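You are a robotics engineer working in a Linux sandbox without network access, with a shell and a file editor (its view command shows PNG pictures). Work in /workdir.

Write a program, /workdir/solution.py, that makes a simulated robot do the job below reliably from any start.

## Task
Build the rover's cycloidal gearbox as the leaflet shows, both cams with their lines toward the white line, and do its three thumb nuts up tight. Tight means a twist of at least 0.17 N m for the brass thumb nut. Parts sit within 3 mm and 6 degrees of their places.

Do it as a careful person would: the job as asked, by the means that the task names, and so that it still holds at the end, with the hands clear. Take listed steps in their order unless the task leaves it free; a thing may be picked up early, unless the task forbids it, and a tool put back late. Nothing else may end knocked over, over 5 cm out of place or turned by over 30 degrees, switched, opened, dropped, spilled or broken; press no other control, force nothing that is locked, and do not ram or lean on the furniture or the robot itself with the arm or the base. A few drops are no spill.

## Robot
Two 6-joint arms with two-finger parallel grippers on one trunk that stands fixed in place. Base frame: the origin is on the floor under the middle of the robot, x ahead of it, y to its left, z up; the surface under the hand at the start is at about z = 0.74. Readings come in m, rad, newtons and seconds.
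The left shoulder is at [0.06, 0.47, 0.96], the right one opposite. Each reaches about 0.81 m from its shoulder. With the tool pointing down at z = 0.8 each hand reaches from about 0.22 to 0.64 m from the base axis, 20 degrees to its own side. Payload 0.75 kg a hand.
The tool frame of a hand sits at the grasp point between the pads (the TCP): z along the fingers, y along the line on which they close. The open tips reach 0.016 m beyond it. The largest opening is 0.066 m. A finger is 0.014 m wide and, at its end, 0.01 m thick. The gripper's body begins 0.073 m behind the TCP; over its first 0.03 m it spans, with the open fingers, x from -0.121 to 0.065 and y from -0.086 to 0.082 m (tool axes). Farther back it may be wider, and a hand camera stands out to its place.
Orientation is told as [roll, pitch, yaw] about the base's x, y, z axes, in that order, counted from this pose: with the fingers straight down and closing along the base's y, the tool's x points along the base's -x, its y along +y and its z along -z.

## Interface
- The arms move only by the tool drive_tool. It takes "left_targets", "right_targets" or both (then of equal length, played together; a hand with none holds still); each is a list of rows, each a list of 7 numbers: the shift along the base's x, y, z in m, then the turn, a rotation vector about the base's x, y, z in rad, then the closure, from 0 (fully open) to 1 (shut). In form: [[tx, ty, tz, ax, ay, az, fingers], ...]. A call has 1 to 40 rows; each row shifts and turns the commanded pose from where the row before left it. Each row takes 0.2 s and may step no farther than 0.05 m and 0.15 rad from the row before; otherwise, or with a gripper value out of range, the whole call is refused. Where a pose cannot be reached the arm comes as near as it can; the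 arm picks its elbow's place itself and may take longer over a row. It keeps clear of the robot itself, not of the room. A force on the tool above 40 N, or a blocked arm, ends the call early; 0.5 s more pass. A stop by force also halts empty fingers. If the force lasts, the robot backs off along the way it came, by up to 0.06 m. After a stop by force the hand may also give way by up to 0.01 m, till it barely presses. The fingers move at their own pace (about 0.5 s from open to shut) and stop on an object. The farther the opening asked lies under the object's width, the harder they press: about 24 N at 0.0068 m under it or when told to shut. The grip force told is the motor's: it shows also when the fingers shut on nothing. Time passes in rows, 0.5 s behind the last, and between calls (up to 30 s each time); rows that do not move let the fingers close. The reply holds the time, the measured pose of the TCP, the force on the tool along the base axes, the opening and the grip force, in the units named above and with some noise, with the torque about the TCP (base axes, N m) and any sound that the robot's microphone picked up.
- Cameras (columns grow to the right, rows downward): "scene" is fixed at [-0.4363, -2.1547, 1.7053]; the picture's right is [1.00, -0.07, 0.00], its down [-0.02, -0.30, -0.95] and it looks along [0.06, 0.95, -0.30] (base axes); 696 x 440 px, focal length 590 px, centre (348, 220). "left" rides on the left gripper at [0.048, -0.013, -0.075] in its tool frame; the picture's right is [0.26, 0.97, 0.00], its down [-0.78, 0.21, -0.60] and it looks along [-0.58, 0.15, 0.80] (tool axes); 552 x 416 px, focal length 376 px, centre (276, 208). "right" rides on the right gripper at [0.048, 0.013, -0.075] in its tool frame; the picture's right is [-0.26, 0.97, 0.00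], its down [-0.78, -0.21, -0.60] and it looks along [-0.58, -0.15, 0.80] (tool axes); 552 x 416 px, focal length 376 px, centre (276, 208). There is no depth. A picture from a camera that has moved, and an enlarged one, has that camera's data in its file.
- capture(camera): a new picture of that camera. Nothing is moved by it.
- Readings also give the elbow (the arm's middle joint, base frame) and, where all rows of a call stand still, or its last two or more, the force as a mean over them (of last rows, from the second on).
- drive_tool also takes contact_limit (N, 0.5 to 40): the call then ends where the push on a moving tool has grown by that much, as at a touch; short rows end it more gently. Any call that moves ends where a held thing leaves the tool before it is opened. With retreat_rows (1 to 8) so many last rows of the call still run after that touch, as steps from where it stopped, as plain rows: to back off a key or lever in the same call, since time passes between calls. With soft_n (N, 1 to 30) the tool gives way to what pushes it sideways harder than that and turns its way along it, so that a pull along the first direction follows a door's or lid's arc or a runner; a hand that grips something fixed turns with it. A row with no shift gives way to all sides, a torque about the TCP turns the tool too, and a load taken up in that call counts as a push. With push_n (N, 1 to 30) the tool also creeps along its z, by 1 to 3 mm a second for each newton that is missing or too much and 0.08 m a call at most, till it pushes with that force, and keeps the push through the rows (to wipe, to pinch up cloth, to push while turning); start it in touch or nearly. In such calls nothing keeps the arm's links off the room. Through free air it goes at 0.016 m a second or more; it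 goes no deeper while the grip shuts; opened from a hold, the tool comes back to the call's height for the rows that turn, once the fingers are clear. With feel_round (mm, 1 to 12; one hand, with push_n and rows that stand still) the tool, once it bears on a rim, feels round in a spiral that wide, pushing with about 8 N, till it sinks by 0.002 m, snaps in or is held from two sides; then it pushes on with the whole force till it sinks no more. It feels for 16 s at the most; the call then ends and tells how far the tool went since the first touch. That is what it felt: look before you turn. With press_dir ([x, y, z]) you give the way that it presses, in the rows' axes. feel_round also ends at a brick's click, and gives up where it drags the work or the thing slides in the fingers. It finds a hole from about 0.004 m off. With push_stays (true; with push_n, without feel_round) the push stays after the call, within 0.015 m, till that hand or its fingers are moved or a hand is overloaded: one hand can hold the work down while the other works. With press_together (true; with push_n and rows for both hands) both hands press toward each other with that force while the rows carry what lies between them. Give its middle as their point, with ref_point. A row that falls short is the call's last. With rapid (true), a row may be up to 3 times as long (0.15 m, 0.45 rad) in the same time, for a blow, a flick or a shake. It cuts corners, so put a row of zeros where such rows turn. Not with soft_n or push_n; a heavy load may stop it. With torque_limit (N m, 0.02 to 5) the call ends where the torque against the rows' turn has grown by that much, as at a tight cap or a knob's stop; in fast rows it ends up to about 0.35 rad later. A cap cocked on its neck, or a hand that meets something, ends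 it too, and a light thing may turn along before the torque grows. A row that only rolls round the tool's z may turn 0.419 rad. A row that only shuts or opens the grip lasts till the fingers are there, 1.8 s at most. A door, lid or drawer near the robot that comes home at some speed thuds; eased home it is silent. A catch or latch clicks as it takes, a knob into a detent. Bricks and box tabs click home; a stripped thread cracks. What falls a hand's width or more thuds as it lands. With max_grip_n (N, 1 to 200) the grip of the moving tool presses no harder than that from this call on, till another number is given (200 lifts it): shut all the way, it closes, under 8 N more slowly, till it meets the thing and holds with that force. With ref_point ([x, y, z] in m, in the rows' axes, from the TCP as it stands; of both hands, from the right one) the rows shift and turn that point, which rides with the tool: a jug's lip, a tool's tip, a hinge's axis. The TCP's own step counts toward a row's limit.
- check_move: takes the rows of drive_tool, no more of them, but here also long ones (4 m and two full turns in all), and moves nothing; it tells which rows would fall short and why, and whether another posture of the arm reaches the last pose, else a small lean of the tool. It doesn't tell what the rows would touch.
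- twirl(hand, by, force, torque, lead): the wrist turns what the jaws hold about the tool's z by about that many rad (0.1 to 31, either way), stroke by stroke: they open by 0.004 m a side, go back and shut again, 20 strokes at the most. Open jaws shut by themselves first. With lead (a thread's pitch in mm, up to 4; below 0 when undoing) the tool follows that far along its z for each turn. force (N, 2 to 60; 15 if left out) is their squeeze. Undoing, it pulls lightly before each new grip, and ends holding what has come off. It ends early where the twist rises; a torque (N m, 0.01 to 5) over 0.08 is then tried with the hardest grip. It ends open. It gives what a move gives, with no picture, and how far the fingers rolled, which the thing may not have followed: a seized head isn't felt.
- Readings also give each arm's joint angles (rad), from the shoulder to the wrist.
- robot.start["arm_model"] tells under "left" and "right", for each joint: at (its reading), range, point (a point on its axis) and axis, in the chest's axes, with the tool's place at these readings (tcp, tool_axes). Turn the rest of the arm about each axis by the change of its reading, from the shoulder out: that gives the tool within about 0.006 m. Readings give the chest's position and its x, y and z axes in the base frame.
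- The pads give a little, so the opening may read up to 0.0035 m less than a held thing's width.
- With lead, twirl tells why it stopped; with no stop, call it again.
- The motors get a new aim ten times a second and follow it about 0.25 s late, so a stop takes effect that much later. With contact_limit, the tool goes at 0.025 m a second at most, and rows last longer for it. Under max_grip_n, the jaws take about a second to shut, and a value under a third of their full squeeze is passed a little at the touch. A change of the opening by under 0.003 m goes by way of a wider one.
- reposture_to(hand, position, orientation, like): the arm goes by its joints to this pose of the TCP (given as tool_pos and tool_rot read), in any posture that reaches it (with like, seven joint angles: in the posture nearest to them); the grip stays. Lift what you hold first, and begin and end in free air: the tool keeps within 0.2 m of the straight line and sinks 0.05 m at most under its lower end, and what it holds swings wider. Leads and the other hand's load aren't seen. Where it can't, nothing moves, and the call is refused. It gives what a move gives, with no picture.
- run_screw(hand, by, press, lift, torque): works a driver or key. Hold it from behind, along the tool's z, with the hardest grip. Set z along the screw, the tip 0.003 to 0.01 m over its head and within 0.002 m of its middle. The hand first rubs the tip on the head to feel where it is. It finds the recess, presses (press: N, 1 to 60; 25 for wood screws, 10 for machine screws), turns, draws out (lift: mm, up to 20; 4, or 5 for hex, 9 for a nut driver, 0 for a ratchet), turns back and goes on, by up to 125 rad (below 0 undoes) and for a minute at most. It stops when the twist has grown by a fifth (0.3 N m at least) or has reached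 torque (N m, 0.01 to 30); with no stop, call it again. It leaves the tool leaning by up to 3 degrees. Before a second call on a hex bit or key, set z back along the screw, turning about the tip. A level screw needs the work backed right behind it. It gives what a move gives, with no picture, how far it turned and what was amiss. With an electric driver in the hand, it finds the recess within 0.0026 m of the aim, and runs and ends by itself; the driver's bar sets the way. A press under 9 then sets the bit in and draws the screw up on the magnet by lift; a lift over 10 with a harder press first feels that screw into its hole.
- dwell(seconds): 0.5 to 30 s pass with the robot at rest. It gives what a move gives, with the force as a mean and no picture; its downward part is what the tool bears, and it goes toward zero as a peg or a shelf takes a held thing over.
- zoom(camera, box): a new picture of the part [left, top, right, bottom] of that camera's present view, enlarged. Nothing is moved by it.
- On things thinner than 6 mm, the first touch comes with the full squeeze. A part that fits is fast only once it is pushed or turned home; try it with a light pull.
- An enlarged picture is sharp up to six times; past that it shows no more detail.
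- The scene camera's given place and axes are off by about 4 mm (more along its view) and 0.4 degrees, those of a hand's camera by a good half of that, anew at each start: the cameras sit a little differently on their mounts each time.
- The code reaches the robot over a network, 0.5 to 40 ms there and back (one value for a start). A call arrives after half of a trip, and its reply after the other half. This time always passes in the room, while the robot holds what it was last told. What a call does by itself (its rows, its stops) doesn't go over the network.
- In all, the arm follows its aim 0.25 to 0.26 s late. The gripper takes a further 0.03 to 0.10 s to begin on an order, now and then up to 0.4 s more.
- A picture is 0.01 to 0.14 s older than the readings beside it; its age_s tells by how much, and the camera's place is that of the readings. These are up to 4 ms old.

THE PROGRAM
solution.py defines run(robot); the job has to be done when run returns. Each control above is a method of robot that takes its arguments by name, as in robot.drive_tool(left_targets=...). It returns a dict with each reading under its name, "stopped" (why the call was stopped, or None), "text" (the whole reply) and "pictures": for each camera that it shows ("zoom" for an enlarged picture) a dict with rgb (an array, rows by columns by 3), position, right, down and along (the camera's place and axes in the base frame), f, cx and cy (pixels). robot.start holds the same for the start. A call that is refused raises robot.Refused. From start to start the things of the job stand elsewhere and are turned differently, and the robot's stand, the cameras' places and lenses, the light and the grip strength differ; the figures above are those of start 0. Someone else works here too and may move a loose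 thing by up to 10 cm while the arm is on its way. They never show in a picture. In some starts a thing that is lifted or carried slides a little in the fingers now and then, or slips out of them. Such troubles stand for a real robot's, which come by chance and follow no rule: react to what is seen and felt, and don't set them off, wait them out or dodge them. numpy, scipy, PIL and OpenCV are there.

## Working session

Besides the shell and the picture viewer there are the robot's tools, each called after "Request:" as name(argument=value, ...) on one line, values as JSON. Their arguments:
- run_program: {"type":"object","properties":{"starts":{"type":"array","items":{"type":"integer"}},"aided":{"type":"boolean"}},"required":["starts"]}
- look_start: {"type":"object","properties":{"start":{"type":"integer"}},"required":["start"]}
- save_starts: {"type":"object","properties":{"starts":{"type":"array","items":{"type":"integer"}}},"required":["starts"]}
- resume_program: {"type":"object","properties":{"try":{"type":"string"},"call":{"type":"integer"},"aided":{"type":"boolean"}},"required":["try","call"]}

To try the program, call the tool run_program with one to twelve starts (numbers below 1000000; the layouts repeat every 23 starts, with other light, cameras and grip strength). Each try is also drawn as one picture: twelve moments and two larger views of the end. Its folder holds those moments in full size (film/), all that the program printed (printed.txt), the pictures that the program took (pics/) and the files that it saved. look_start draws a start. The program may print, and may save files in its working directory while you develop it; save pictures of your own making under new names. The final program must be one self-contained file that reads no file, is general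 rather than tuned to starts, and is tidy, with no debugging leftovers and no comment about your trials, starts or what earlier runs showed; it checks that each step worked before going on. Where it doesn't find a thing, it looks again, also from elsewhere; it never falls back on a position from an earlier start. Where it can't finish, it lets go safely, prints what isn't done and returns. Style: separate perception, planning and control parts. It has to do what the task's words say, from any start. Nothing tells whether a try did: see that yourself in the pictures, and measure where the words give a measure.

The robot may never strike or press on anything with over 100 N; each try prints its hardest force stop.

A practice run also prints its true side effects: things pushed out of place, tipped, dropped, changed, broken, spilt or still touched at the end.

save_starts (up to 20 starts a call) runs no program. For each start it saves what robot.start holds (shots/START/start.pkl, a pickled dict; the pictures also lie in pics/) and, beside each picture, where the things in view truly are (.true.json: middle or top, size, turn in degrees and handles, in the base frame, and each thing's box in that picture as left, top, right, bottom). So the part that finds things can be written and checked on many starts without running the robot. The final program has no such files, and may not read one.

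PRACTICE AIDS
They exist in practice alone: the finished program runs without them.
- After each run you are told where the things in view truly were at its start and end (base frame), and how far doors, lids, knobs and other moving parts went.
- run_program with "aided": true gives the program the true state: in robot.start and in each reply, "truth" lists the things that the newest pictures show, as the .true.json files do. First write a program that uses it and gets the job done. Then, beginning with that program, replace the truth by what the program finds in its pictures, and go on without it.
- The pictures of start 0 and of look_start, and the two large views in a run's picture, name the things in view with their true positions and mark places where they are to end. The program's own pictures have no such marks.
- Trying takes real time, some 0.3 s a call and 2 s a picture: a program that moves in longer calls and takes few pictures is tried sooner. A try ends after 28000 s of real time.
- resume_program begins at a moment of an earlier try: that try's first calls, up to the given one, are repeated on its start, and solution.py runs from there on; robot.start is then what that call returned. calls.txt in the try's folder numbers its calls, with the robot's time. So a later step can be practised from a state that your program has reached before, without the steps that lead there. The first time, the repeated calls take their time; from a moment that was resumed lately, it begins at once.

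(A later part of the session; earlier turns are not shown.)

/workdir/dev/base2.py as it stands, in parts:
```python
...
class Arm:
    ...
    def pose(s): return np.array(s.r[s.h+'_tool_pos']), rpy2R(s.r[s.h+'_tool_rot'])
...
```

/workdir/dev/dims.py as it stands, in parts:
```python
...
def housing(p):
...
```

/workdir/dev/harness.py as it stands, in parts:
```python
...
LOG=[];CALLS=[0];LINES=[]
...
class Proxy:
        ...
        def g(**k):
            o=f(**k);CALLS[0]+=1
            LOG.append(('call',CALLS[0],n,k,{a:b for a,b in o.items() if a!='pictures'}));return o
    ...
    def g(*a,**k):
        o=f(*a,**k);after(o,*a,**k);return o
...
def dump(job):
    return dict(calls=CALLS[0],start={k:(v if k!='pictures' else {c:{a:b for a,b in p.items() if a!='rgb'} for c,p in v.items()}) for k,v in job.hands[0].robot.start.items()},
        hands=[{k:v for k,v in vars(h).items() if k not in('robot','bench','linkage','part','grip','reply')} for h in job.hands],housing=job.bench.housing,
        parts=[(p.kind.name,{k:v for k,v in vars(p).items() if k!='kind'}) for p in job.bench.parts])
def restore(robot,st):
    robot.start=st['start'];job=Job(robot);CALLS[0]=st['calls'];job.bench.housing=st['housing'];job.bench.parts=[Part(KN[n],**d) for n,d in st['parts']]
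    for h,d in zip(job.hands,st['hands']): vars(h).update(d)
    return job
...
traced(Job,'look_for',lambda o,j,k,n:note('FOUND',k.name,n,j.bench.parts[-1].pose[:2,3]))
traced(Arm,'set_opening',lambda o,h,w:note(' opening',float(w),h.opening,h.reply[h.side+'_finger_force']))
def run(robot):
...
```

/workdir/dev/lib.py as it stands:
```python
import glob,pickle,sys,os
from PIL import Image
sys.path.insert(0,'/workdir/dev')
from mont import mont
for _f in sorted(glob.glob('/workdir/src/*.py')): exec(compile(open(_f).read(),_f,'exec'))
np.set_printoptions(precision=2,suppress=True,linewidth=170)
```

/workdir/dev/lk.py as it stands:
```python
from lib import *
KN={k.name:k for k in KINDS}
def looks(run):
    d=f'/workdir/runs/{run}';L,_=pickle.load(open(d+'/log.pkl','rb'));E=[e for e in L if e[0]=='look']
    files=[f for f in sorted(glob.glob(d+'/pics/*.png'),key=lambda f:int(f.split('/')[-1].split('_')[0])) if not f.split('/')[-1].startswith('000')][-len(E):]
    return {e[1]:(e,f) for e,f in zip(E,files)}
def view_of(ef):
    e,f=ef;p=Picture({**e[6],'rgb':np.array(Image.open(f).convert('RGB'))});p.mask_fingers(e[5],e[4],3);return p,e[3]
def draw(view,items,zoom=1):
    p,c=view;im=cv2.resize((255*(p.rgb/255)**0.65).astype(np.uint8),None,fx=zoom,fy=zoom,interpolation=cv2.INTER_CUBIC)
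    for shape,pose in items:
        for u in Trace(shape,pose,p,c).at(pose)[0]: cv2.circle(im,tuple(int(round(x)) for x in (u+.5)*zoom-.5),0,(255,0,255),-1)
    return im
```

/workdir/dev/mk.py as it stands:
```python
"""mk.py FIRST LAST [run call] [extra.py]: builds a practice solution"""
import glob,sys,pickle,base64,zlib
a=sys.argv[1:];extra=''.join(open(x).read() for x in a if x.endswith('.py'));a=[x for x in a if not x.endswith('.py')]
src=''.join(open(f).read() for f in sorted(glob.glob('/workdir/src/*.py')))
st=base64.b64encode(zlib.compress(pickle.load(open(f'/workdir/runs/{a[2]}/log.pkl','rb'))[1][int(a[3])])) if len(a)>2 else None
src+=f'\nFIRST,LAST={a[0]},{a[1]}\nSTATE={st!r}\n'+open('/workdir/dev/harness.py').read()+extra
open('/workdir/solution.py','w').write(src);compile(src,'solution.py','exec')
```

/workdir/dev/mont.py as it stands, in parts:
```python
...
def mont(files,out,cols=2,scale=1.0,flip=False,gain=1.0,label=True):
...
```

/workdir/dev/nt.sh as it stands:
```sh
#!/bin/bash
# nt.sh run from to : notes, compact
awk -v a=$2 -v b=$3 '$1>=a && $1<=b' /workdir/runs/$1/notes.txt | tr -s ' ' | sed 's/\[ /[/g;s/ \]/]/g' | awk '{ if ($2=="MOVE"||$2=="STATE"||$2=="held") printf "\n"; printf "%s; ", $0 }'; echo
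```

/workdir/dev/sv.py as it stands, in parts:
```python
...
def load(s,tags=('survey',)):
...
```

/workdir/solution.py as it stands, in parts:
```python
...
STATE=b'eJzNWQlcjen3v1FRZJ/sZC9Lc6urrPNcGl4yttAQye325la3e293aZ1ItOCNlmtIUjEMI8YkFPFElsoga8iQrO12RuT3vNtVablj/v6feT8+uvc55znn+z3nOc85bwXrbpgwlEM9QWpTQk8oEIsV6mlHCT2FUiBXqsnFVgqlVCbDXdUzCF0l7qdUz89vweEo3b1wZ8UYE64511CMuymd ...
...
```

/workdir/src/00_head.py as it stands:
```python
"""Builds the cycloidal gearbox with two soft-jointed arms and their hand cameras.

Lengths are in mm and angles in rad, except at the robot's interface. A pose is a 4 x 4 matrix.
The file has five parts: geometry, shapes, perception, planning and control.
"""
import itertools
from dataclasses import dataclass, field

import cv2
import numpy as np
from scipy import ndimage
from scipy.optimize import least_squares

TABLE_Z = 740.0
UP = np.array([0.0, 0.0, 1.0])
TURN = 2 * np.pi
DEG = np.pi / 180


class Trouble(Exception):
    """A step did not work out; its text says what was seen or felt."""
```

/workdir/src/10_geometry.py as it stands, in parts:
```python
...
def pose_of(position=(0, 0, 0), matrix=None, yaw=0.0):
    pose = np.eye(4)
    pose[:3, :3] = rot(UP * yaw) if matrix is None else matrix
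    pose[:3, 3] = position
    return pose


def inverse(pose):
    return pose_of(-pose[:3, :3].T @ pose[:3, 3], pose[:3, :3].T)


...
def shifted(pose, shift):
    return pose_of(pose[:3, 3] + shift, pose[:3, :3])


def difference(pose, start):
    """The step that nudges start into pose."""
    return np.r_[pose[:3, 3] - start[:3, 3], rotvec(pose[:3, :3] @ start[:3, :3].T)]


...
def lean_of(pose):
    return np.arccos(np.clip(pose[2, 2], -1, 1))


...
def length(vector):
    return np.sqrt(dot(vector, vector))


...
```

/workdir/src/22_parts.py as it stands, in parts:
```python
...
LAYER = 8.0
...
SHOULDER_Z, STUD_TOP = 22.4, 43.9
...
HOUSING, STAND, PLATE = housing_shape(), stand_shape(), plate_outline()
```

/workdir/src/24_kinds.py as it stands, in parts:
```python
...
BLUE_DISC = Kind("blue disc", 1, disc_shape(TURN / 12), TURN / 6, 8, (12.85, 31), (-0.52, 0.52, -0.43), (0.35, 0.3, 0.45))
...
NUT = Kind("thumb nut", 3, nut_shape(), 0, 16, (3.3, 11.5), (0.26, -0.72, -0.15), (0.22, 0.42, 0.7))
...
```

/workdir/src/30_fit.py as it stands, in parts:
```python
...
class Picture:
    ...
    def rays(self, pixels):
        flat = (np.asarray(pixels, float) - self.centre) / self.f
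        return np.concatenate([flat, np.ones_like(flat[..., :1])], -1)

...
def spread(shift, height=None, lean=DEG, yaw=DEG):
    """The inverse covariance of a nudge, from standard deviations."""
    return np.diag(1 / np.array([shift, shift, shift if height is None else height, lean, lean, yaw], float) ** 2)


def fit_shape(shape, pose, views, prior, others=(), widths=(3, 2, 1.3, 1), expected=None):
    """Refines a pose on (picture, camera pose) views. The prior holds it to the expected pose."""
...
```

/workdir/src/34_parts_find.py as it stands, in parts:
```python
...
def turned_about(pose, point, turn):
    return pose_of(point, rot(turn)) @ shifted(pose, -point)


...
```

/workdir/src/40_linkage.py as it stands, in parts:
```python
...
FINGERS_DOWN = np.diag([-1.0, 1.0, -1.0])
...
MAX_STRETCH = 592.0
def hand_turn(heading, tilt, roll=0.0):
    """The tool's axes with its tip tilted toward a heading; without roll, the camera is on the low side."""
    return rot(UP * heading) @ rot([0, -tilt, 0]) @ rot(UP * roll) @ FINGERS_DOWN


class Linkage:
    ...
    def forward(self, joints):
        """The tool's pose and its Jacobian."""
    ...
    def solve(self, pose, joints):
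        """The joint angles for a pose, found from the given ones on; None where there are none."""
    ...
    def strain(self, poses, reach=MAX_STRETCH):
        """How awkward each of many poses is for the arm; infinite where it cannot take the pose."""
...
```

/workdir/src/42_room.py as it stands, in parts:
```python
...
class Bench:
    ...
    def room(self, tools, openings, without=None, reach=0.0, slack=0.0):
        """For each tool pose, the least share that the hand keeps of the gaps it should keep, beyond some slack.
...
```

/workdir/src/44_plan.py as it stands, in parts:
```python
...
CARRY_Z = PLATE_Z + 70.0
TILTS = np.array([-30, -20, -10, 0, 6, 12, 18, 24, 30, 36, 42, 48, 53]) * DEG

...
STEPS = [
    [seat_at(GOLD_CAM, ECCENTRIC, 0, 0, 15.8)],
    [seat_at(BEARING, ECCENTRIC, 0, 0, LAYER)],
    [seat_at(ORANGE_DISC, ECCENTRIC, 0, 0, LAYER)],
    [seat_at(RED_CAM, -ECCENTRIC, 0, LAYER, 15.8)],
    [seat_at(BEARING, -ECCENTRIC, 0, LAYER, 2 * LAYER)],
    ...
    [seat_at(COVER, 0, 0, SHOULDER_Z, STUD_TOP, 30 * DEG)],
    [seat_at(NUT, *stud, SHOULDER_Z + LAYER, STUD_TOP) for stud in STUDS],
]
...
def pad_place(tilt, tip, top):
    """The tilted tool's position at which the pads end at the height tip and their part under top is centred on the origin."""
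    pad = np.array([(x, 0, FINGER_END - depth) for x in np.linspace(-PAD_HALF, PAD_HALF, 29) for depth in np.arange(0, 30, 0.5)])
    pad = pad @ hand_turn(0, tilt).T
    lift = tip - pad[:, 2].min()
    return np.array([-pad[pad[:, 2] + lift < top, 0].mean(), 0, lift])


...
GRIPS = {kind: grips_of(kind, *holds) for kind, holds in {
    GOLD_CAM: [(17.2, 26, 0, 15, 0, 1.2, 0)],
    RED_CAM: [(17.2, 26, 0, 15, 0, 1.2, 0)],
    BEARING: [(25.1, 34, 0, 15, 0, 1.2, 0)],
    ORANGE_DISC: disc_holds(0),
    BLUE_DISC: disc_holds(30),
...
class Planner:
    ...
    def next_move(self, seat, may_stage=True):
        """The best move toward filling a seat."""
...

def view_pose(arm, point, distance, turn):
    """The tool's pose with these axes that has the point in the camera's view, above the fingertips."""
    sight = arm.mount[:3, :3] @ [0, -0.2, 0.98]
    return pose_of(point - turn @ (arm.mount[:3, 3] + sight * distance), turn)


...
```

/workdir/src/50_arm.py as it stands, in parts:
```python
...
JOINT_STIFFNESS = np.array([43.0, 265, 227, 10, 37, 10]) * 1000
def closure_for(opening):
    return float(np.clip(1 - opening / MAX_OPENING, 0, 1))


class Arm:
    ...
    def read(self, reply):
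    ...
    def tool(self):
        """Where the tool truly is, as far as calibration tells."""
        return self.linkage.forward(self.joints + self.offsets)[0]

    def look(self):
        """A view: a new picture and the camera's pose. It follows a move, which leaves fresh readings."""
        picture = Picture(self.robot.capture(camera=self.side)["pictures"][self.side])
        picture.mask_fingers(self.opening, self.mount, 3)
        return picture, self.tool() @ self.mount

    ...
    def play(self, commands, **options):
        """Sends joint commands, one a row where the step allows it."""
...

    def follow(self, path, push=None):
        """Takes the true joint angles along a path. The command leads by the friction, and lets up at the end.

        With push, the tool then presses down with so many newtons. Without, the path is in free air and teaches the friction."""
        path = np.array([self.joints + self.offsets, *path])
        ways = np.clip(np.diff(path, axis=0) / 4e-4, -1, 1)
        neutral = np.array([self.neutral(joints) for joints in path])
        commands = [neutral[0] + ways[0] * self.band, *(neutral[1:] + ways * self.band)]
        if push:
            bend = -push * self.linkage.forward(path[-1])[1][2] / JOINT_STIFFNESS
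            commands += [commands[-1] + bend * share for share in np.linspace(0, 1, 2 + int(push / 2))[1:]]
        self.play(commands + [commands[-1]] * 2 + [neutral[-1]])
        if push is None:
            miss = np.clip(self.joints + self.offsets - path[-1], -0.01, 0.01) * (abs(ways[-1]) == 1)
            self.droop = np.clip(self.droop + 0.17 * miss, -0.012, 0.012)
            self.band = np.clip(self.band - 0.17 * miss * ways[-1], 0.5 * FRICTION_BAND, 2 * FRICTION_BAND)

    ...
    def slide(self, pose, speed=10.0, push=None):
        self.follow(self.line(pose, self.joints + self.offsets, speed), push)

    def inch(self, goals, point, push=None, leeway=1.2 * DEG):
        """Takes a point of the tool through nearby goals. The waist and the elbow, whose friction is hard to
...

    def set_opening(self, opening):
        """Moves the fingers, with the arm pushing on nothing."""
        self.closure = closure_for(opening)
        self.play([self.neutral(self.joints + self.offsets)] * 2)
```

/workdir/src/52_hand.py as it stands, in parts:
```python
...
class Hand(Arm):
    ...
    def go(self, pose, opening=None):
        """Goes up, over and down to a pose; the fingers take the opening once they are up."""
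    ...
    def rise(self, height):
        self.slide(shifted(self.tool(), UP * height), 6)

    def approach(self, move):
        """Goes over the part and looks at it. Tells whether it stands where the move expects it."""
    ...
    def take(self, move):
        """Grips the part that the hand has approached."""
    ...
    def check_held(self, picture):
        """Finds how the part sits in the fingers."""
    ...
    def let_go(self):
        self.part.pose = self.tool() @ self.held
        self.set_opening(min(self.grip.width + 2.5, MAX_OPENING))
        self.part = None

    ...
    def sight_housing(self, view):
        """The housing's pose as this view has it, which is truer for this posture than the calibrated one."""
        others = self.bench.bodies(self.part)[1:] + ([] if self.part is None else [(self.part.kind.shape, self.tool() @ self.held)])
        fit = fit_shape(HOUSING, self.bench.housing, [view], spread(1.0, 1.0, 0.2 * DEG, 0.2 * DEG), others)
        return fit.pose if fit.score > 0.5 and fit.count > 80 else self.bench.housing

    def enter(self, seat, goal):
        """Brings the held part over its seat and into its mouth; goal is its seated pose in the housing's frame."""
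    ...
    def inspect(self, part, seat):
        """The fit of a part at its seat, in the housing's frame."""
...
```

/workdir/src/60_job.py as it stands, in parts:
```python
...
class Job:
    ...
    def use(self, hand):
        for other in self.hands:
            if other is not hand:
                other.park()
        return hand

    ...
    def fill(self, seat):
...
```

```bash
cd /workdir/dev; python - <<'E'
from lk import *
K=looks('024_start6');e=K[201][0];v=view_of(K[201]);seat=STEPS[5][0];oth=[(KN[n].shape,p) for n,p,pl in e[10] if pl and n!=seat.kind.name]
H=fit_shape(HOUSING,e[9],[v],spread(1,1,.2*DEG,.2*DEG),oth+[(seat.kind.shape,e[9]@seat.pose)]).pose
for y in range(-30,31,6):
  for z in (0,4):
    P=H@seat.pose@pose_of((0,0,z),yaw=y*DEG);f=fit_shape(BLUE_DISC.shape,P,[v],spread(1,2,3*DEG,10*DEG),widths=(6,4,3,2,1.3,1));d=difference(inverse(H)@f.pose,seat.pose)
    if f.score>0.5: print(y,z,'%.2f'%f.score,d[:3],d[3:]/DEG)
mont([draw(v,[(BLUE_DISC.shape,H@seat.pose)],2)[:520,280:840]],'/workdir/pics/a.png',1)
E
dev/nt.sh 024_start6 187 201 2>/dev/null || ./nt.sh 024_start6 187 201
```

```text
187 STATE; 
187 MOVE blue disc right tilt 6 cost 0.55 w 58.20 drop 0.00 seat [480. -145.]; 190 locate 0.98 858 [-0.03 -1.34 -0.22] -0.0; 192 locate 0.98 851 [-0.27 0.53 -0.12] -0.1; 193 inch [0.63 0.2 0.59] [0.4 -0.45 0.04]; 194 opening 0.00 57.40 29.90; 
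195 held 0.98 799 [-0.25 -0.02 -0.06] [0.02 0.11 -0.2]; 
197 held 0.99 799 [-0.02 -0. -0.01] [0.04 -0.03 0.]; 197 housing [0.44 0.39 0.86] [0.04 -0.04 0.06]; 198 inch [0.86 -0.31 -0.66] [-0.24 0.18 -0.12]; 198 sink [0.86 -0.31 4.34]; 199 opening 60.70 61.20 0.00; 201 housing [0.23 0.07 0.15] [0.01 0.06 -0.01]; 201 INSPECT blue disc 0.28 663 [-0.26 0.16 -0.49] [0.53 0.26 -0.79]; 
201 STATE 6; 
201 MOVE roller left tilt 12 cost 0.64 w 16.00 drop 0.00 seat [429. 165.]; 
```

View /workdir/pics/a.png

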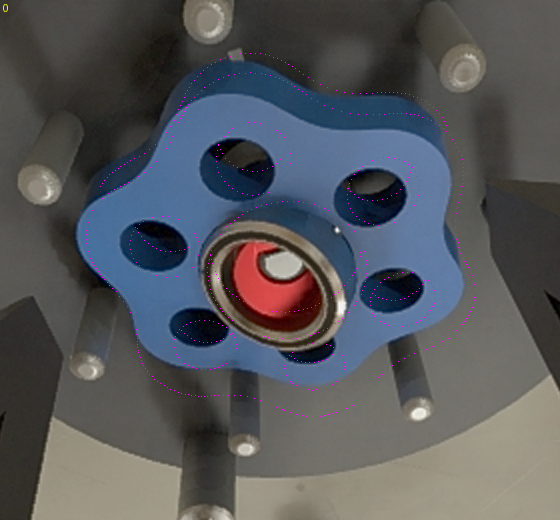

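```bash
cd /workdir/dev; python - <<'E'
from lk import *
K=looks('024_start6');J=looks('019_start6')
mont([draw(view_of(k),[])[:300,100:450] for k in (J[187],K[197],K[201],K[209],K[219],K[238])],'/workdir/pics/a.png',3,1.1)
E
```

```text
(no output)
```

View /workdir/pics/a.png

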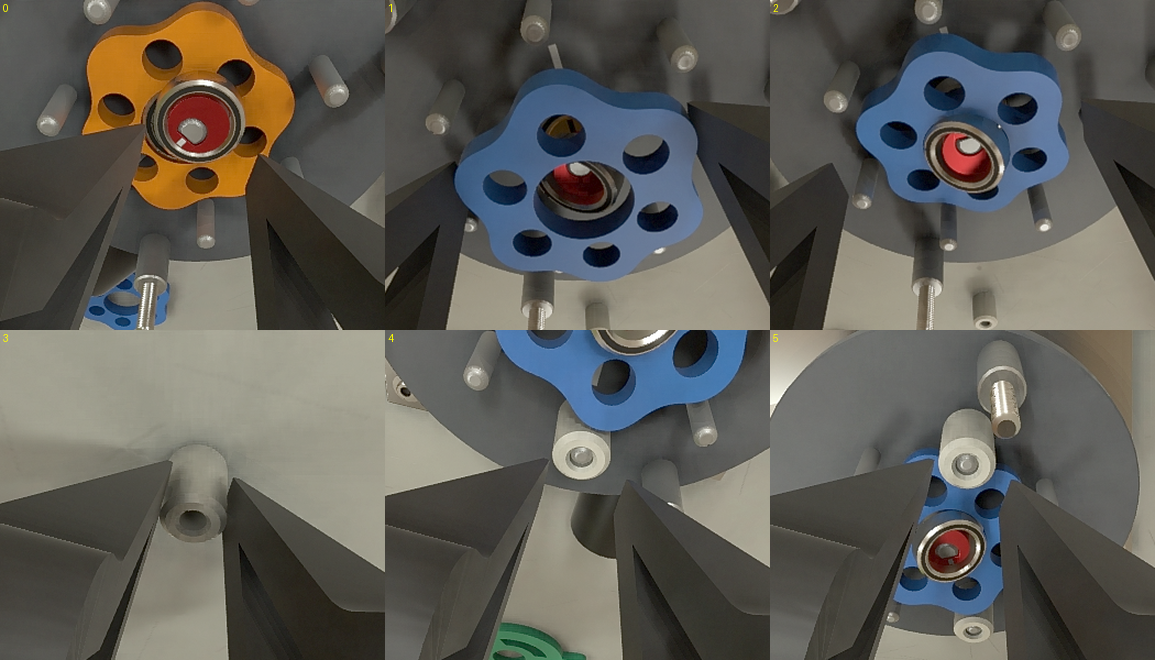

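```bash
cd /workdir/dev; python - <<'E'
from lk import *
K=looks('024_start6');e=K[201][0]
for c in K:
    v=view_of(K[c]);r=v[0].rgb.astype(float);m=(r[...,0]>150)&(r[...,1]>0.42*r[...,0])&(r[...,1]<0.62*r[...,0])&(r[...,2]<0.2*r[...,0])
    if m.sum()>300:
        u=np.argwhere(m).mean(0)[::-1];ray=v[1][:3,:3]@v[0].rays(u);print(c,m.sum(),(v[1][:3,3]+ray*(748-v[1][2,3])/ray[2]).round(),end='; ')
E
ls ../runs/024_start6/ ../runs/024_start6/film; ls ../runs/024_start6/pics | head; sed -n '185,190p' ../runs/024_start6/calls.txt | cut -c1-200; sed -n '185,190p' ../runs/019_start6/calls.txt | cut -c1-200;  head -3 ../runs/024_start6/calls.txt | cut -c1-200
```

```text
321 4037 [246.   4. 748.]; 326 3231 [250.   4. 748.]; ../runs/024_start6/:
calls.txt
film
film.png
log.pkl
notes.txt
pics
printed.txt
solution.py

../runs/024_start6/film:
00_151s.png
01_198s.png
02_238s.png
03_265s.png
04_295s.png
05_334s.png
06_396s.png
07_445s.png
08_494s.png
09_551s.png
10_649s.png
11_718s.png
222_left.json
222_left.png
226_right.json
226_right.png
228_right.json
228_right.png
231_right.json
231_right.png
233_right.json
233_right.png
185 382.0 s drive_tool
186 384.1 s drive_tool
187 384.2 s capture
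188 391.2 s drive_tool
189 395.6 s drive_tool
190 395.7 s capture
185 382.9 s drive_tool
186 385.1 s drive_tool
187 385.1 s capture
188 392.2 s drive_tool
189 396.8 s drive_tool
190 396.8 s capture
1 2.3 s reposture_to
2 3.4 s reposture_to
3 4.4 s drive_tool
```

```bash
cd /workdir; cat > dev/x8.py <<'E'
def run(robot):
    robot=Proxy(robot);states={}
    job=restore(robot,pickle.loads(zlib.decompress(base64.b64decode(STATE))))
    try:
        job.fill(STEPS[8][0]);states[CALLS[0]]=pickle.dumps(dump(job));print('STATE',CALLS[0])
        GRIPS[NUT][:]=[g for g in GRIPS[NUT] if abs(g.pose[2,0])<0.01]
        seat=STEPS[9][2];move=job.planner.next_move(seat,False);h=job.use(move.arm);h.approach(move);h.take(move)
        goal=inverse(job.bench.housing)@move.goal;rim=seat.mouth-seat.pose[2,3]
        h.go(shifted(job.bench.housing@goal,UP*(rim+7))@inverse(h.held))
        for k in range(3):
            view=h.look();h.check_held(view[0]);target=h.sight_housing(view)@goal
            if k: h.inch([shifted(h.tool(),UP*z) for z in (3,7)],h.held[:3,3],0)
            h.inch([shifted(target,UP*(rim+z))@inverse(h.held) for z in (3,2,0.5,-1,-3,-5,-7)],h.held[:3,3],3)
            print('peck',(h.tool()@h.held)[:3,3]-target[:3,3])
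        h.look()
        for k in range(6):
            r=robot.twirl(hand=h.side,by=6.28 if k<2 else 19,force=15,torque=0.25,lead=1.0);h.read(r)
            print([l for l in r['text'].split('\n') if 'twirl' in l or 'roll' in l][:3] if k else r['text'][:700],(h.tool()@h.held)[:3,3]-target[:3,3],r['time_s'])
            f=h.inspect(move.part,seat);print('nut',f.score,difference(f.pose,seat.pose)[:3])
    except Exception: print(traceback.format_exc()[-330:])
    pickle.dump((LOG,states),open('log.pkl','wb'));open('notes.txt','w').write('\n'.join(LINES)+'\n')
E
python dev/mk.py 0 0 019_start6 83 dev/x8.py
```

```text
(no output)
```

Request:
resume_program(try="019_start6", call=83)

```text
start 6: the program ran to its end; ended at 456 s after 46 calls; force stops 0; side effects: gb cover is still touched; gb nut1 is still touched; picture: runs/025_start6/film.png
truly, at the start (base frame, m): ball bearing middle [0.382, 0.226, 0.744], turned 31.0 degrees; orange lobed disc middle [0.236, -0.019, 0.744], turned 8.0 degrees; red cam middle [0.235, -0.152, 0.744], turned -43.0 degrees; ball bearing middle [0.351, 0.173, 0.744], turned -103.0 degrees; blue lobed disc middle [0.479, -0.147, 0.744], turned -53.0 degrees; white roller middle [0.268, 0.318, 0.751], turned -163.0 degrees; white roller middle [0.397, 0.274, 0.751], turned 4.0 degrees; white roller middle [0.513, 0.293, 0.751], turned 148.0 degrees; white roller middle [0.387, 0.363, 0.751], turned -27.0 degrees; output hub middle [0.533, 0.044, 0.763], turned -148.0 degrees; green gearbox cover middle [0.395, -0.323, 0.744], turned -25.0 degrees; brass thumb nut middle [0.278, 0.052, 0.748], turned -142.0 degrees; brass thumb nut middle [0.332, 0.291, 0.748], turned -104.0 degrees; brass thumb nut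 middle [0.285, -0.091, 0.748], turned -63.0 degrees; gearbox leaflet middle [0.696, -0.005, 0.873], turned -94.0 degrees
truly, at the end (base frame, m): orange lobed disc middle [0.236, -0.019, 0.744], turned 8.0 degrees; output hub middle [0.533, 0.044, 0.763], turned -148.0 degrees; green gearbox cover middle [0.388, -0.001, 0.822], turned -90.0 degrees; brass thumb nut middle [0.278, 0.052, 0.748], turned -142.0 degrees; brass thumb nut middle [0.34, 0.0, 0.84], turned 79.0 degrees; brass thumb nut middle [0.285, -0.091, 0.748], turned -63.0 degrees; gearbox leaflet middle [0.696, -0.005, 0.873], turned -94.0 degrees
STATE 99
peck [ 1.21 -1.58 12.85]
peck [ 1.37 -2.06 13.15]
peck [-0.2   0.38  6.91]
time_s: 281.1
left_tool_pos: [0.3409, -0.0042, 0.8418]
left_tool_rot: [-0.059, -0.01, 2.157]
left_force: [0.5, 0.1, 3.9]
left_mean force: [-0.84, 2.02, 2.56]
left_wrist_torque: [0.08, 0.07, 0.06]
left_gripper_width: 0.0661
left_finger_force: 0.0
left_joint angles: [1.058, 0.841, 0.0, 0.981, -0.059, 1.335, -3.056]
left_elbow: [0.1908, 0.2403, 1.1153]
right_tool_pos: [0.2867, -0.4413, 1.0303]
right_tool_rot: [-0.007, 0.003, 0.016]
right_force: [0.1, 0.6, 0.6]
right_mean force: [-0.14, -0.02, 0.01]
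right_wrist_torque: [-0.03, 0.04, -0.02]
right_gripper_width: 0.0203
right_finger_force: 0.0
right_joint angles: [0.131, -0.424, 0.0, 2.087, -0.005, 1.484, 0.115]
right_elbow: [-0.0085, -0.4801, 1.25 [ 1.58 -0.54 -6.86] 281.1
nut 0.8753552578156719 [ 0.18 -0.    5.86]
['fingers rolled: 0.052'] [ 0.19  1.29 -6.42] 306.1
nut 0.9301048427358961 [0.26 0.37 6.48]
['fingers rolled: 0.052'] [ 0.44  1.37 -6.61] 336.7
nut 0.9588928873853951 [0.27 0.27 6.37]
['fingers rolled: 0.052'] [ 1.11  0.03 -7.55] 406.7
nut 0.924888347543646 [0.28 0.11 6.06]
['fingers rolled: 0.052'] [ 0.39  2.3  -3.08] 433.3
nut 0.9376726893581969 [0.25 0.19 6.49]
['fingers rolled: 0.052'] [-0.21  4.28 -6.73] 456.2
nut 0.9387141732440358 [0.34 0.13 6.27]
```

```bash
cd /workdir; python - <<'E'
import pickle
L,_=pickle.load(open('runs/025_start6/log.pkl','rb'))
for e in L:
    if e[0]=='call' and e[2]=='twirl':
        print(e[1],[l for l in e[4]['text'].split('\n') if not l.startswith(('right_','chest','left_elbow','left_force','left_wrist'))],e[4]['stopped'],[k for k in e[4] if not k.startswith(('left','right'))])
        if e[1]>121: break
E
dev/nt.sh 025_start6 99 120
```

```text
118 ['time_s: 281.1', 'left_tool_pos: [0.3409, -0.0042, 0.8418]', 'left_tool_rot: [-0.059, -0.01, 2.157]', 'left_mean force: [-0.84, 2.02, 2.56]', 'left_gripper_width: 0.0661', 'left_finger_force: 0.0', 'left_joint angles: [1.058, 0.841, 0.0, 0.981, -0.059, 1.335, -3.056]', 'fingers rolled: 2.321', 'strokes: 5'] None ['stopped', 'text', 'time_s', 'chest position', 'chest axes', 'fingers rolled', 'strokes']
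120 ['time_s: 306.1', 'left_tool_pos: [0.3394, -0.0027, 0.8423]', 'left_tool_rot: [-0.073, -0.018, 2.147]', 'left_gripper_width: 0.0243', 'left_finger_force: 12.7', 'left_joint angles: [1.063, 0.838, 0.0, 0.984, -0.075, 1.34, -3.056]', 'fingers rolled: 0.052', 'strokes: 3', 'stopped: the arm has no room for the strokes'] the arm has no room for the strokes ['stopped', 'text', 'time_s', 'chest position', 'chest axes', 'fingers rolled', 'strokes']
122 ['time_s: 336.7', 'left_tool_pos: [0.3393, -0.0027, 0.8422]', 'left_tool_rot: [-0.086, -0.01, 2.134]', 'left_gripper_width: 0.0244', 'left_finger_force: 13.6', 'left_joint angles: [1.068, 0.831, 0.0, 0.998, -0.087, 1.326, -3.06]', 'fingers rolled: 0.052', 'strokes: 3', 'stopped: the arm has no room for the strokes'] the arm has no room for the strokes ['stopped', 'text', 'time_s', 'chest position', 'chest axes', 'fingers rolled', 'strokes']
99 housing [-0.12 0.57 0.22] [-0.03 -0.04 0.05]; 99 INSPECT cover 0.95 647 [0.17 -0.21 0.17] [-0.33 0.05 0.63]; 
99 MOVE thumb nut left tilt 0 cost 0.02 w 24.40 drop 0.00 seat [328. 287.]; 102 locate 0.84 259 [2.62 4.41 0.04] -30.0; 104 locate 0.91 258 [0.38 0.38 0.19] 2.0; 105 inch [0.14 0. 0.52] [-0.03 0.28 0.39]; 106 opening 0.00 23.80 29.50; 
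107 held 0.96 208 [0.22 -0.03 -0.66] [-0.21 -0.83 0.]; 
109 held 0.96 208 [0.14 0. -0.19] [-0.09 -0.06 -0.]; 109 housing [0.43 -0.21 0.24] [-0.02 0.04 0.15]; 110 inch [1.21 -1.58 6.35] [-0.38 -0.4 -0.17]; 
111 held 0.95 208 [0.08 -0. -0.11] [-0.02 0.1 -0.]; 111 housing [0.23 -0.15 0.18] [0.01 0.02 0.17]; 112 inch [-1. 1.47 -5.88] [0.25 0.18 -0.07]; 113 inch [1.37 -2.06 6.65] [-0.39 -0.27 -0.02]; 
114 held 0.96 207 [0.06 -0.02 -0.08] [0. 0.07 -0.]; 114 housing [0.39 -0.33 0.11] [0.02 0.05 0.08]; 115 inch [-1.56 2.34 -6.87] [0.46 0.3 0.1]; 116 inch [-0.2 0.38 0.41] [0.23 0.04 0.09]; 119 housing [0.35 -0.74 0.17] [-0.05 0.04 -0.18]; 119 INSPECT thumb nut 0.88 259 [0.18 -0. 5.86] [-0.54 0.41 -1.12]; 
```

```bash
cd /workdir; python - <<'E'
p='src/50_arm.py';s=open(p).read()
a=s.index('    def follow(');b=s.index('        if push is None:')
s=s[:a]+'''    def follow(self, path, push=None, load=0.0):
        """Takes the true joint angles along a path. The command leads by the friction, and lets up at the end.

        With push, the tool then presses down with so many newtons; with load, it does so all the way.
        Without either, the path is in free air and teaches the friction."""
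        path = np.array([self.joints + self.offsets, *path])
        ways = np.clip(np.diff(path, axis=0) / 4e-4, -1, 1)
        neutral = np.array([self.neutral(joints) + load * self.bend(joints) for joints in path])
        commands = [neutral[0] + ways[0] * self.band, *(neutral[1:] + ways * self.band)]
        if push:
            commands += [commands[-1] + push * share * self.bend(path[-1]) for share in np.linspace(0, 1, 2 + int(push / 2))[1:]]
        self.play(commands + [commands[-1]] * 2 + [neutral[-1]])
'''+s[b:]
s=s.replace("        if push is None:\n","        if push is None and not load:\n")
s=s.replace("    def follow(",'''    def bend(self, joints):
        """How far the command must lie beyond the joints for each newton that the tool presses down."""
        return -self.linkage.forward(joints)[1][2] / JOINT_STIFFNESS

    def follow(''')
s=s.replace('''    def set_opening(self, opening):
        """Moves the fingers, with the arm pushing on nothing."""
        self.closure = closure_for(opening)
        self.play([self.neutral(self.joints + self.offsets)] * 2)
''','''    def set_opening(self, opening, squeeze=200):
        """Moves the fingers, with the arm pushing on nothing; they press with so many newtons at most."""
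        self.closure = closure_for(opening)
        self.play([self.neutral(self.joints + self.offsets)] * 2, max_grip_n=squeeze)
''')
open(p,'w').write(s)
p='src/44_plan.py';s=open(p).read()
s=s.replace('''

def view_pose(''','''
    def turning(self, nut):
        """The hand that can turn a nut on its stud farthest in one stroke, and its poses from the nut's foot, clockwise."""
        headings, best = np.arange(2 * TURN, 0, -STROKE_STEP), (0.0, None, None)
        for arm, tilt in itertools.product(self.arms, TILTS[TILTS >= 0]):
            grip = pose_of(pad_place(tilt, 6.5, 15), hand_turn(0, tilt))
            poses = np.array([pose_of(yaw=heading) @ grip for heading in headings])
            tools = pose_of(nut.pose[:3, 3]) @ poses
            possible = (arm.linkage.strain(tools, MAX_STRETCH - 6) < 1.2) & (self.bench.room(tools, 34, nut, slack=2) > 1)
            runs, count = ndimage.label(possible)
            for run in (runs == number + 1 for number in range(count)):
                worth = run.sum() / (1 + 2 * tilt)
                if worth > best[0]:
                    best = (worth, arm, poses[run])
        if best[0] < 3:
            raise Trouble("no hand can turn the nut")
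        return best[1:]


def view_pose(''')
s=s.replace("TILTS = np","STROKE_STEP = 7.5 * DEG\nTILTS = np")
s=s.replace("SHOULDER_Z + LAYER, STUD_TOP) for stud","SHOULDER_Z + LAYER, STUD_TOP - 1) for stud")
open(p,'w').write(s)
p='src/52_hand.py';s=open(p).read()
s=s.rstrip('\n')+'''

    def swing(self, poses, **options):
        path = [self.joints + self.offsets]
        for pose in poses:
            path.append(self.linkage.solve(pose, path[-1]))
        self.follow(path[1:], **options)


'''
open(p,'w').write(s)
E
cat > dev/x8.py <<'E'
def run(robot):
    robot=Proxy(robot);states={}
    job=restore(robot,pickle.loads(zlib.decompress(base64.b64decode(STATE))))
    try:
      for seat,sq in ((STEPS[9][2],14),(STEPS[9][0],200)):
        move=job.planner.next_move(seat,False);h=job.use(move.arm);h.approach(move);h.take(move);nut=move.part
        t=h.enter(seat,inverse(job.bench.housing)@move.goal);h.slide(shifted(h.tool(),-3*UP),2,3);h.let_go();nut.placed=True;nut.pose=job.bench.housing@shifted(seat.pose,6.5*UP);h.rise(22)
        h,poses=job.planner.turning(nut);job.use(h);print(h.side,len(poses),lean_of(poses[0]@pose_of(matrix=FINGERS_DOWN))/DEG)
        done=0;foot=nut.pose[:3,3].copy();h.go(pose_of(foot+25*UP)@poses[0],34);f=h.inspect(nut,seat);print('nut',f.score,difference(f.pose,seat.pose)[:3])
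        h.slide(pose_of(foot)@poses[0],6)
        for st in range(40):
            h.set_opening(0,sq);print('\n',round(h.reply['time_s']),'w%.1f F%.0f'%(h.opening,h.reply[h.side+'_finger_force']),end=': ')
            for k in range(1,len(poses),4):
                h.swing([pose_of(foot)@p for p in poses[k:k+4]],load=6);g=pose_of(foot)@poses[k:k+4][-1];d=difference(h.tool(),g);tq=h.reply[h.side+'_wrist_torque'][2]
                print('%d/%d'%(d[5]*1000,tq*100),end=' ');snd=[l for l in h.reply['text'].split('\n') if 'sound' in l or 'heard' in l]
                if snd: print(snd)
                foot[2]-=len(poses[k:k+4])*STROKE_STEP/TURN*(foot[2]>826.4)
                if d[5]>0.022: done+=1;print(d[:3].round(1),end='')
                if done>2: break
            print(d[:3].round(1),end='');h.set_opening(34)
            if done>2: break
            h.swing([pose_of(foot)@p for p in poses[-2::-1]],push=0)
            if st%3==0: f=h.inspect(nut,seat);print(' nut %.2f %.1f'%(f.score,difference(f.pose,seat.pose)[2]),end='')
        h.rise(22);f=h.inspect(nut,seat);print('\nnut',f.score,difference(f.pose,seat.pose)[:3])
      job.use(None)
    except Exception: print(traceback.format_exc()[-330:])
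    pickle.dump((LOG,states),open('log.pkl','wb'));open('notes.txt','w').write('\n'.join(LINES)+'\n')
E
python dev/mk.py 0 0 025_start6 99 dev/x8.py
```

```text
(no output)
```

Request:
resume_program(try="025_start6", call=99)

```text
start 6: the program ran to its end; ended at 228 s after 22 calls; force stops 0; side effects: gb nut1 is still touched; picture: runs/026_start6/film.png
truly, at the start (base frame, m): ball bearing middle [0.382, 0.226, 0.744], turned 31.0 degrees; orange lobed disc middle [0.236, -0.019, 0.744], turned 8.0 degrees; red cam middle [0.235, -0.152, 0.744], turned -43.0 degrees; ball bearing middle [0.351, 0.173, 0.744], turned -103.0 degrees; blue lobed disc middle [0.479, -0.147, 0.744], turned -53.0 degrees; white roller middle [0.268, 0.318, 0.751], turned -163.0 degrees; white roller middle [0.397, 0.274, 0.751], turned 4.0 degrees; white roller middle [0.513, 0.293, 0.751], turned 148.0 degrees; white roller middle [0.387, 0.363, 0.751], turned -27.0 degrees; output hub middle [0.533, 0.044, 0.763], turned -148.0 degrees; green gearbox cover middle [0.395, -0.323, 0.744], turned -25.0 degrees; brass thumb nut middle [0.278, 0.052, 0.748], turned -142.0 degrees; brass thumb nut middle [0.332, 0.291, 0.748], turned -104.0 degrees; brass thumb nut middle [0.285, -0.091, 0.748], turned -63.0 degrees; gearbox leaflet middle [0.696, -0.005, 0.873], turned -94.0 degrees
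truly, at the end (base frame, m): orange lobed disc middle [0.236, -0.019, 0.744], turned 8.0 degrees; ball bearing middle [0.351, 0.173, 0.744], turned -103.0 degrees; white roller middle [0.268, 0.318, 0.751], turned -163.0 degrees; white roller middle [0.281, 0.2, 0.751], turned -72.0 degrees; output hub middle [0.533, 0.044, 0.763], turned -148.0 degrees; green gearbox cover middle [0.388, -0.001, 0.822], turned -90.0 degrees; brass thumb nut middle [0.278, 0.052, 0.748], turned -142.0 degrees; brass thumb nut middle [0.34, 0.0, 0.841], turned -131.0 degrees; gearbox leaflet middle [0.696, -0.005, 0.873], turned -94.0 degrees
left 43 0.0
nut 0.967455140843339 [0.37 0.23 7.49]
   h.set_opening(0,sq);print('\n',round(h.reply['time_s']),'w%.1f F%.0f'%(h.opening,h.reply[h.side+'_finger_force']),end=': ')
    ~~~~~~~~~~~~~^^^^^^
  File "solution.py", line 1677, in g
    o=f(*a,**k);after(o,*a,**k);return o
                ~~~~~^^^^^^^^^^
TypeError: <lambda>() takes 3 positional arguments but 4 were given
```

```bash
cd /workdir; sed -i "s/lambda o,h,w:note(' opening'/lambda o,h,w,*a:note(' opening'/" dev/harness.py; python dev/mk.py 0 0 025_start6 99 dev/x8.py
```

```text
(no output)
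```

Request:
resume_program(try="025_start6", call=99)

```text
start 6: the program ran to its end; ended at 490 s after 134 calls; force stops 0; side effects: none; picture: runs/027_start6/film.png
truly, at the start (base frame, m): ball bearing middle [0.382, 0.226, 0.744], turned 31.0 degrees; orange lobed disc middle [0.236, -0.019, 0.744], turned 8.0 degrees; red cam middle [0.235, -0.152, 0.744], turned -43.0 degrees; ball bearing middle [0.351, 0.173, 0.744], turned -103.0 degrees; blue lobed disc middle [0.479, -0.147, 0.744], turned -53.0 degrees; white roller middle [0.268, 0.318, 0.751], turned -163.0 degrees; white roller middle [0.397, 0.274, 0.751], turned 4.0 degrees; white roller middle [0.513, 0.293, 0.751], turned 148.0 degrees; white roller middle [0.387, 0.363, 0.751], turned -27.0 degrees; output hub middle [0.533, 0.044, 0.763], turned -148.0 degrees; green gearbox cover middle [0.395, -0.323, 0.744], turned -25.0 degrees; brass thumb nut middle [0.278, 0.052, 0.748], turned -142.0 degrees; brass thumb nut middle [0.332, 0.291, 0.748], turned -104.0 degrees; brass thumb nut middle [0.285, -0.091, 0.748], turned -63.0 degrees; gearbox leaflet middle [0.696, -0.005, 0.873], turned -94.0 degrees
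truly, at the end (base frame, m): orange lobed disc middle [0.236, -0.019, 0.744], turned 8.0 degrees; ball bearing middle [0.351, 0.173, 0.744], turned -103.0 degrees; white roller middle [0.268, 0.318, 0.751], turned -163.0 degrees; white roller middle [0.281, 0.2, 0.751], turned -72.0 degrees; output hub middle [0.533, 0.044, 0.763], turned -148.0 degrees; green gearbox cover middle [0.389, 0.001, 0.822], turned -90.0 degrees; brass thumb nut middle [0.278, 0.052, 0.748], turned -142.0 degrees; brass thumb nut middle [0.34, 0.0, 0.834], turned -164.0 degrees; gearbox leaflet middle [0.696, -0.005, 0.873], turned -94.0 degrees
left 43 0.0
nut 0.9723165373144813 [0.31 0.22 7.5 ]

 223 w23.9 F11: 3/11 1/11 2/0 5/11 7/16 1/-4 7/14 1/1 5/12 5/12 6/12 [ 0.8 -0.8 -2.1] nut 0.92 5.5
 259 w24.2 F12: 1/14 2/2 2/3 1/-5 2/15 3/10 7/13 1/3 5/16 6/12 4/15 [ 0.3 -0.5 -2.3]
 295 w23.9 F11: 0/3 0/1 2/9 5/17 -1/10 6/12 3/13 5/13 3/13 3/15 6/15 [ 0.7 -0.7 -0.6]
 330 w24.4 F11: 4/14 3/13 4/15 -2/-1 -2/-5 2/11 7/17 2/14 6/18 4/14 4/16 [ 0.6 -0.6 -2.8] nut 0.95 3.8
 367 w24.3 F12: 6/12 3/12 0/11 0/15 4/12 1/-4 1/14 5/15 6/17 9/15 6/17 [ 1.5 -1.5 -4.7]
 402 w24.5 F11: 0/10 0/-4 7/9 1/11 -1/2 1/9 7/16 5/16 4/7 3/19 6/13 [ 0.7 -0.9 -7.3]
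 438 w24.0 F12: 1/10 -2/10 0/1 0/7 -5/10 0/10 -1/-10 2/15 -2/1 5/16 1/-1 [ 0.3 -0.6 -7. ] nut 0.93 0.9
 474 w24.0 F11: 0/12 1/15 5/18 -4/16 -2/4 6/0     ~~~~~~~~~^^^^^^^^^^^^^^^^^^^^^^^^^^^^^^^^^^^^^^^^^^^^^^^
  File "solution.py", line 1295, in play
    raise Trouble(f"the {self.side} arm was stopped: {self.reply['stopped']}")
<run_path>.Trouble: the left arm was stopped: stopped in row 9 (left hand): the held thing left the tool; the commanded pose is now the measured one
```

```bash
cd /workdir; python - <<'E'
p='src/50_arm.py';s=open(p).read()
s=s.replace("def follow(self, path, push=None, load=0.0):","def follow(self, path, push=None, load=0.0, **options):")
s=s.replace("self.play(commands + [commands[-1]] * 2 + [neutral[-1]])","self.play(commands + [commands[-1]] * 2 + [neutral[-1]], **options)")
s=s.replace("raise Trouble(f\"the {self.side} arm was stopped","raise Stopped(f\"the {self.side} arm was stopped")
open(p,'w').write(s)
p='src/00_head.py';s=open(p).read()
s=s.rstrip('\n')+'''


class Stopped(Trouble):
    """The robot ended a move early."""


'''
open(p,'w').write(s)
E
cat > dev/x8.py <<'E'
def run(robot):
    robot=Proxy(robot);states={}
    job=restore(robot,pickle.loads(zlib.decompress(base64.b64decode(STATE))))
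    def snd(h): return [l for l in h.reply['text'].split('\n') if not l.startswith(('left_','right_','chest','time'))]
    try:
      for seat,sq,tl in ((STEPS[9][2],20,0),(STEPS[9][0],200,3)):
        move=job.planner.next_move(seat,False);h=job.use(move.arm);h.approach(move);h.take(move);nut=move.part
        t=h.enter(seat,inverse(job.bench.housing)@move.goal);h.slide(shifted(h.tool(),-3*UP),2,3);h.let_go();nut.placed=True;nut.pose=job.bench.housing@shifted(seat.pose,6.5*UP);h.rise(22)
        if tl: globals()['TILTS']=np.array([24*DEG])
        h,poses=job.planner.turning(nut);job.use(h);print(h.side,len(poses),lean_of(poses[0]@pose_of(matrix=FINGERS_DOWN))/DEG)
        foot=nut.pose[:3,3].copy();h.go(pose_of(foot+25*UP)@poses[0],34);f=h.inspect(nut,seat);print('nut',f.score,difference(f.pose,seat.pose)[:3])
        h.slide(pose_of(foot)@poses[0],6)
        for st in range(40):
            f=h.inspect(nut,seat);z=f.pose[2,3]-seat.pose[2,3];foot[2]=826.4+z
            h.set_opening(0,sq);print(round(h.reply['time_s']),'z%.1f F%.0f'%(z,h.reply[h.side+'_finger_force']),end=': ');stop=False
            try: h.swing([pose_of(foot)@p for p in poses[1:]],load=4*(z>5.5),push=0,torque_limit=0.2)
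            except Stopped as e: stop=True;print(snd(h))
            print((h.tool()[:3,3]-(pose_of(foot)@poses[-1])[:3,3]).round(1),end='; ');h.set_opening(34)
            k=int(np.argmin([length(difference(p,h.tool())[3:]) for p in poses]))
            h.swing([pose_of(foot)@p for p in poses[k::-1]],push=0)
            if stop: break
        h.set_opening(0);T=h.tool();print()
        for a in (0.02,0.04,0.06,0.08,0.12,0.2):
            g=turned_about(T,foot,-UP*a);h.swing([g],push=0);print(a,'lag %.0f'%(1000*difference(h.tool(),g)[5]),h.reply[h.side+'_wrist_torque'],difference(h.tool(),g)[:3].round(1),snd(h))
        h.set_opening(34);h.rise(22);f=h.inspect(nut,seat);print('nut',f.score,difference(f.pose,seat.pose)[:3])
      job.use(None)
    except Exception: print(traceback.format_exc()[-330:])
    pickle.dump((LOG,states),open('log.pkl','wb'));open('notes.txt','w').write('\n'.join(LINES)+'\n')
E
python dev/mk.py 0 0 025_start6 99 dev/x8.py
```

```text
(no output)
```

Request:
resume_program(try="025_start6", call=99)

```text
start 6: the program ran to its end; ended at 441 s after 84 calls; force stops 0; side effects: none; picture: runs/028_start6/film.png
truly, at the start (base frame, m): ball bearing middle [0.382, 0.226, 0.744], turned 31.0 degrees; orange lobed disc middle [0.236, -0.019, 0.744], turned 8.0 degrees; red cam middle [0.235, -0.152, 0.744], turned -43.0 degrees; ball bearing middle [0.351, 0.173, 0.744], turned -103.0 degrees; blue lobed disc middle [0.479, -0.147, 0.744], turned -53.0 degrees; white roller middle [0.268, 0.318, 0.751], turned -163.0 degrees; white roller middle [0.397, 0.274, 0.751], turned 4.0 degrees; white roller middle [0.513, 0.293, 0.751], turned 148.0 degrees; white roller middle [0.387, 0.363, 0.751], turned -27.0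 degrees; output hub middle [0.533, 0.044, 0.763], turned -148.0 degrees; green gearbox cover middle [0.395, -0.323, 0.744], turned -25.0 degrees; brass thumb nut middle [0.278, 0.052, 0.748], turned -142.0 degrees; brass thumb nut middle [0.332, 0.291, 0.748], turned -104.0 degrees; brass thumb nut middle [0.285, -0.091, 0.748], turned -63.0 degrees; gearbox leaflet middle [0.696, -0.005, 0.873], turned -94.0 degrees
truly, at the end (base frame, m): orange lobed disc middle [0.236, -0.019, 0.744], turned 8.0 degrees; ball bearing middle [0.351, 0.173, 0.744], turned -103.0 degrees; white roller middle [0.268, 0.318, 0.751], turned -163.0 degrees; white roller middle [0.281, 0.2, 0.751], turned -72.0 degrees; output hub middle [0.533, 0.044, 0.763], turned -148.0 degrees; green gearbox cover middle [0.388, -0.001, 0.822], turned -90.0 degrees; brass thumb nut middle [0.278, 0.052, 0.748], turned -142.0 degrees; brass thumb nut middle [0.34, 0.0, 0.834], turned -163.0 degrees; gearbox leaflet middle [0.696, -0.005, 0.873], turned -94.0 degrees
left 43 0.0
nut 0.9758089272992404 [0.47 0.28 7.37]
228 z7.2 F18: [ 0.3 -0.6 -0.5]; 257 z6.4 F18: [ 0.5 -0.5  0.9]; 284 z5.4 F17: [ 1.  -0.7  2.9]; 308 z4.7 F18: [ 0.4 -0.4  2.7]; 331 z3.9 F16: [ 0.  -0.1  2.5]; 359 z3.0 F18: [ 0.4 -0.2  2.1]; 387 z2.2 F17: [-0.2  0.1  0.9]; 411 z0.9 F18: ["left joints allow a turn about the tool's z of: [1.222, -4.712]", 'stopped in row 38 (left hand): the held thing left the tool; the commanded pose is now the measured one']
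[-17.9  -8.4  -3.2]; 
0.02 lag -2 [0.15, -0.03, 0.02] [ 1.  -7.4 13.4] ["left joints allow a turn about the tool's z of: [5.585, -0.349]"]
0.04 lag -0 [0.07, -0.03, -0.02] [ 1.8 -5.7 11.3] ["left joints allow a turn about the tool's z of: [5.585, -0.349]"]
0.06 lag 1 [-0.12, -0.03, -0.03] [ 2.9 -5.3 11. ] ["left joints allow a turn about the tool's z of: [5.585, -0.349]"]
0.08 lag 3 [-0.13, -0.01, -0.02] [ 3.2 -5.7 15.4] ["left joints allow a turn about the tool's z of: [5.585, -0.349]"]
0.12 lag 5 [-0.03, 0.01, -0.03] [ 1.4 -5.2 11.5] ["left joints allow a turn about the tool's z of: [5.585, -0.349]"]
0.2 lag 4 [-0.05, -0.13, 0.04] [ 0.1 -6.6 12.6] ["left joints allow a turn about the tool's z of: [5.411, -0.524]"]
n.py", line 1324, in follow
    self.play(commands + [commands[-1]] * 2 + [neutral[-1]], **options)
    ~~~~~~~~~^^^^^^^^^^^^^^^^^^^^^^^^^^^^^^^^^^^^^^^^^^^^^^^^^^^^^^^^^^
  File "solution.py", line 1302, in play
    raise Trouble(f"the {self.side} arm fell short of a pose")
<run_path>.Trouble: the left arm fell short of a pose
```

```bash
cd /workdir; cat > dev/x8.py <<'E'
def run(robot):
    robot=Proxy(robot);states={}
    job=restore(robot,pickle.loads(zlib.decompress(base64.b64decode(STATE))))
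    def snd(h): return [l for l in h.reply['text'].split('\n') if not l.startswith(('left','right','chest','time'))] or ''
    try:
        seat=STEPS[9][2]
        move=job.planner.next_move(seat,False);h=job.use(move.arm);h.approach(move);h.take(move);nut=move.part
        t=h.enter(seat,inverse(job.bench.housing)@move.goal);h.slide(shifted(h.tool(),-3*UP),2,3);h.let_go();nut.placed=True;nut.pose=job.bench.housing@shifted(seat.pose,6.5*UP);h.rise(22)
        h,poses=job.planner.turning(nut);job.use(h)
        foot=nut.pose[:3,3].copy();h.go(pose_of(foot+25*UP)@poses[0],34);h.slide(pose_of(foot)@poses[0],6)
        for st in range(40):
            f=h.inspect(nut,seat);z=f.pose[2,3]-seat.pose[2,3];foot[2]=826.4+z
            if z<1.6: break
            h.set_opening(0);h.swing([pose_of(foot)@p for p in poses[1:]],load=4*(z>5.5),push=0);h.set_opening(34);h.swing([pose_of(foot)@p for p in poses[-2::-1]],push=0)
        states[CALLS[0]]=pickle.dumps(dump(job));print('STATE',CALLS[0],z)
        n=0
        for st in range(2):
          h.set_opening(0)
          for p in poses[1:]:
            g=pose_of(foot)@p;h.swing([g],push=0);d=difference(h.tool(),g);tq=h.reply[h.side+'_wrist_torque'][2]
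            if d[5]>0.011 or n: n+=1;print('\nlag %.0f'%(1000*d[5]),tq,(h.tool()[:3,:3].T@d[:3]).round(1),'w%.1f F%.0f'%(h.opening,h.reply[h.side+'_finger_force']),snd(h),end='')
            else: print('%.0f/%.0f'%(1000*d[5],100*tq),end=' ')
            if n>6: break
          h.set_opening(34)
          if n: break
          h.swing([pose_of(foot)@p for p in poses[-2::-1]],push=0)
        h.rise(22);f=h.inspect(nut,seat);print('nut',f.score,difference(f.pose,seat.pose)[:3])
    except Exception: print(traceback.format_exc()[-330:])
    pickle.dump((LOG,states),open('log.pkl','wb'));open('notes.txt','w').write('\n'.join(LINES)+'\n')
E
python dev/mk.py 0 0 025_start6 99 dev/x8.py
```

```text
(no output)
```

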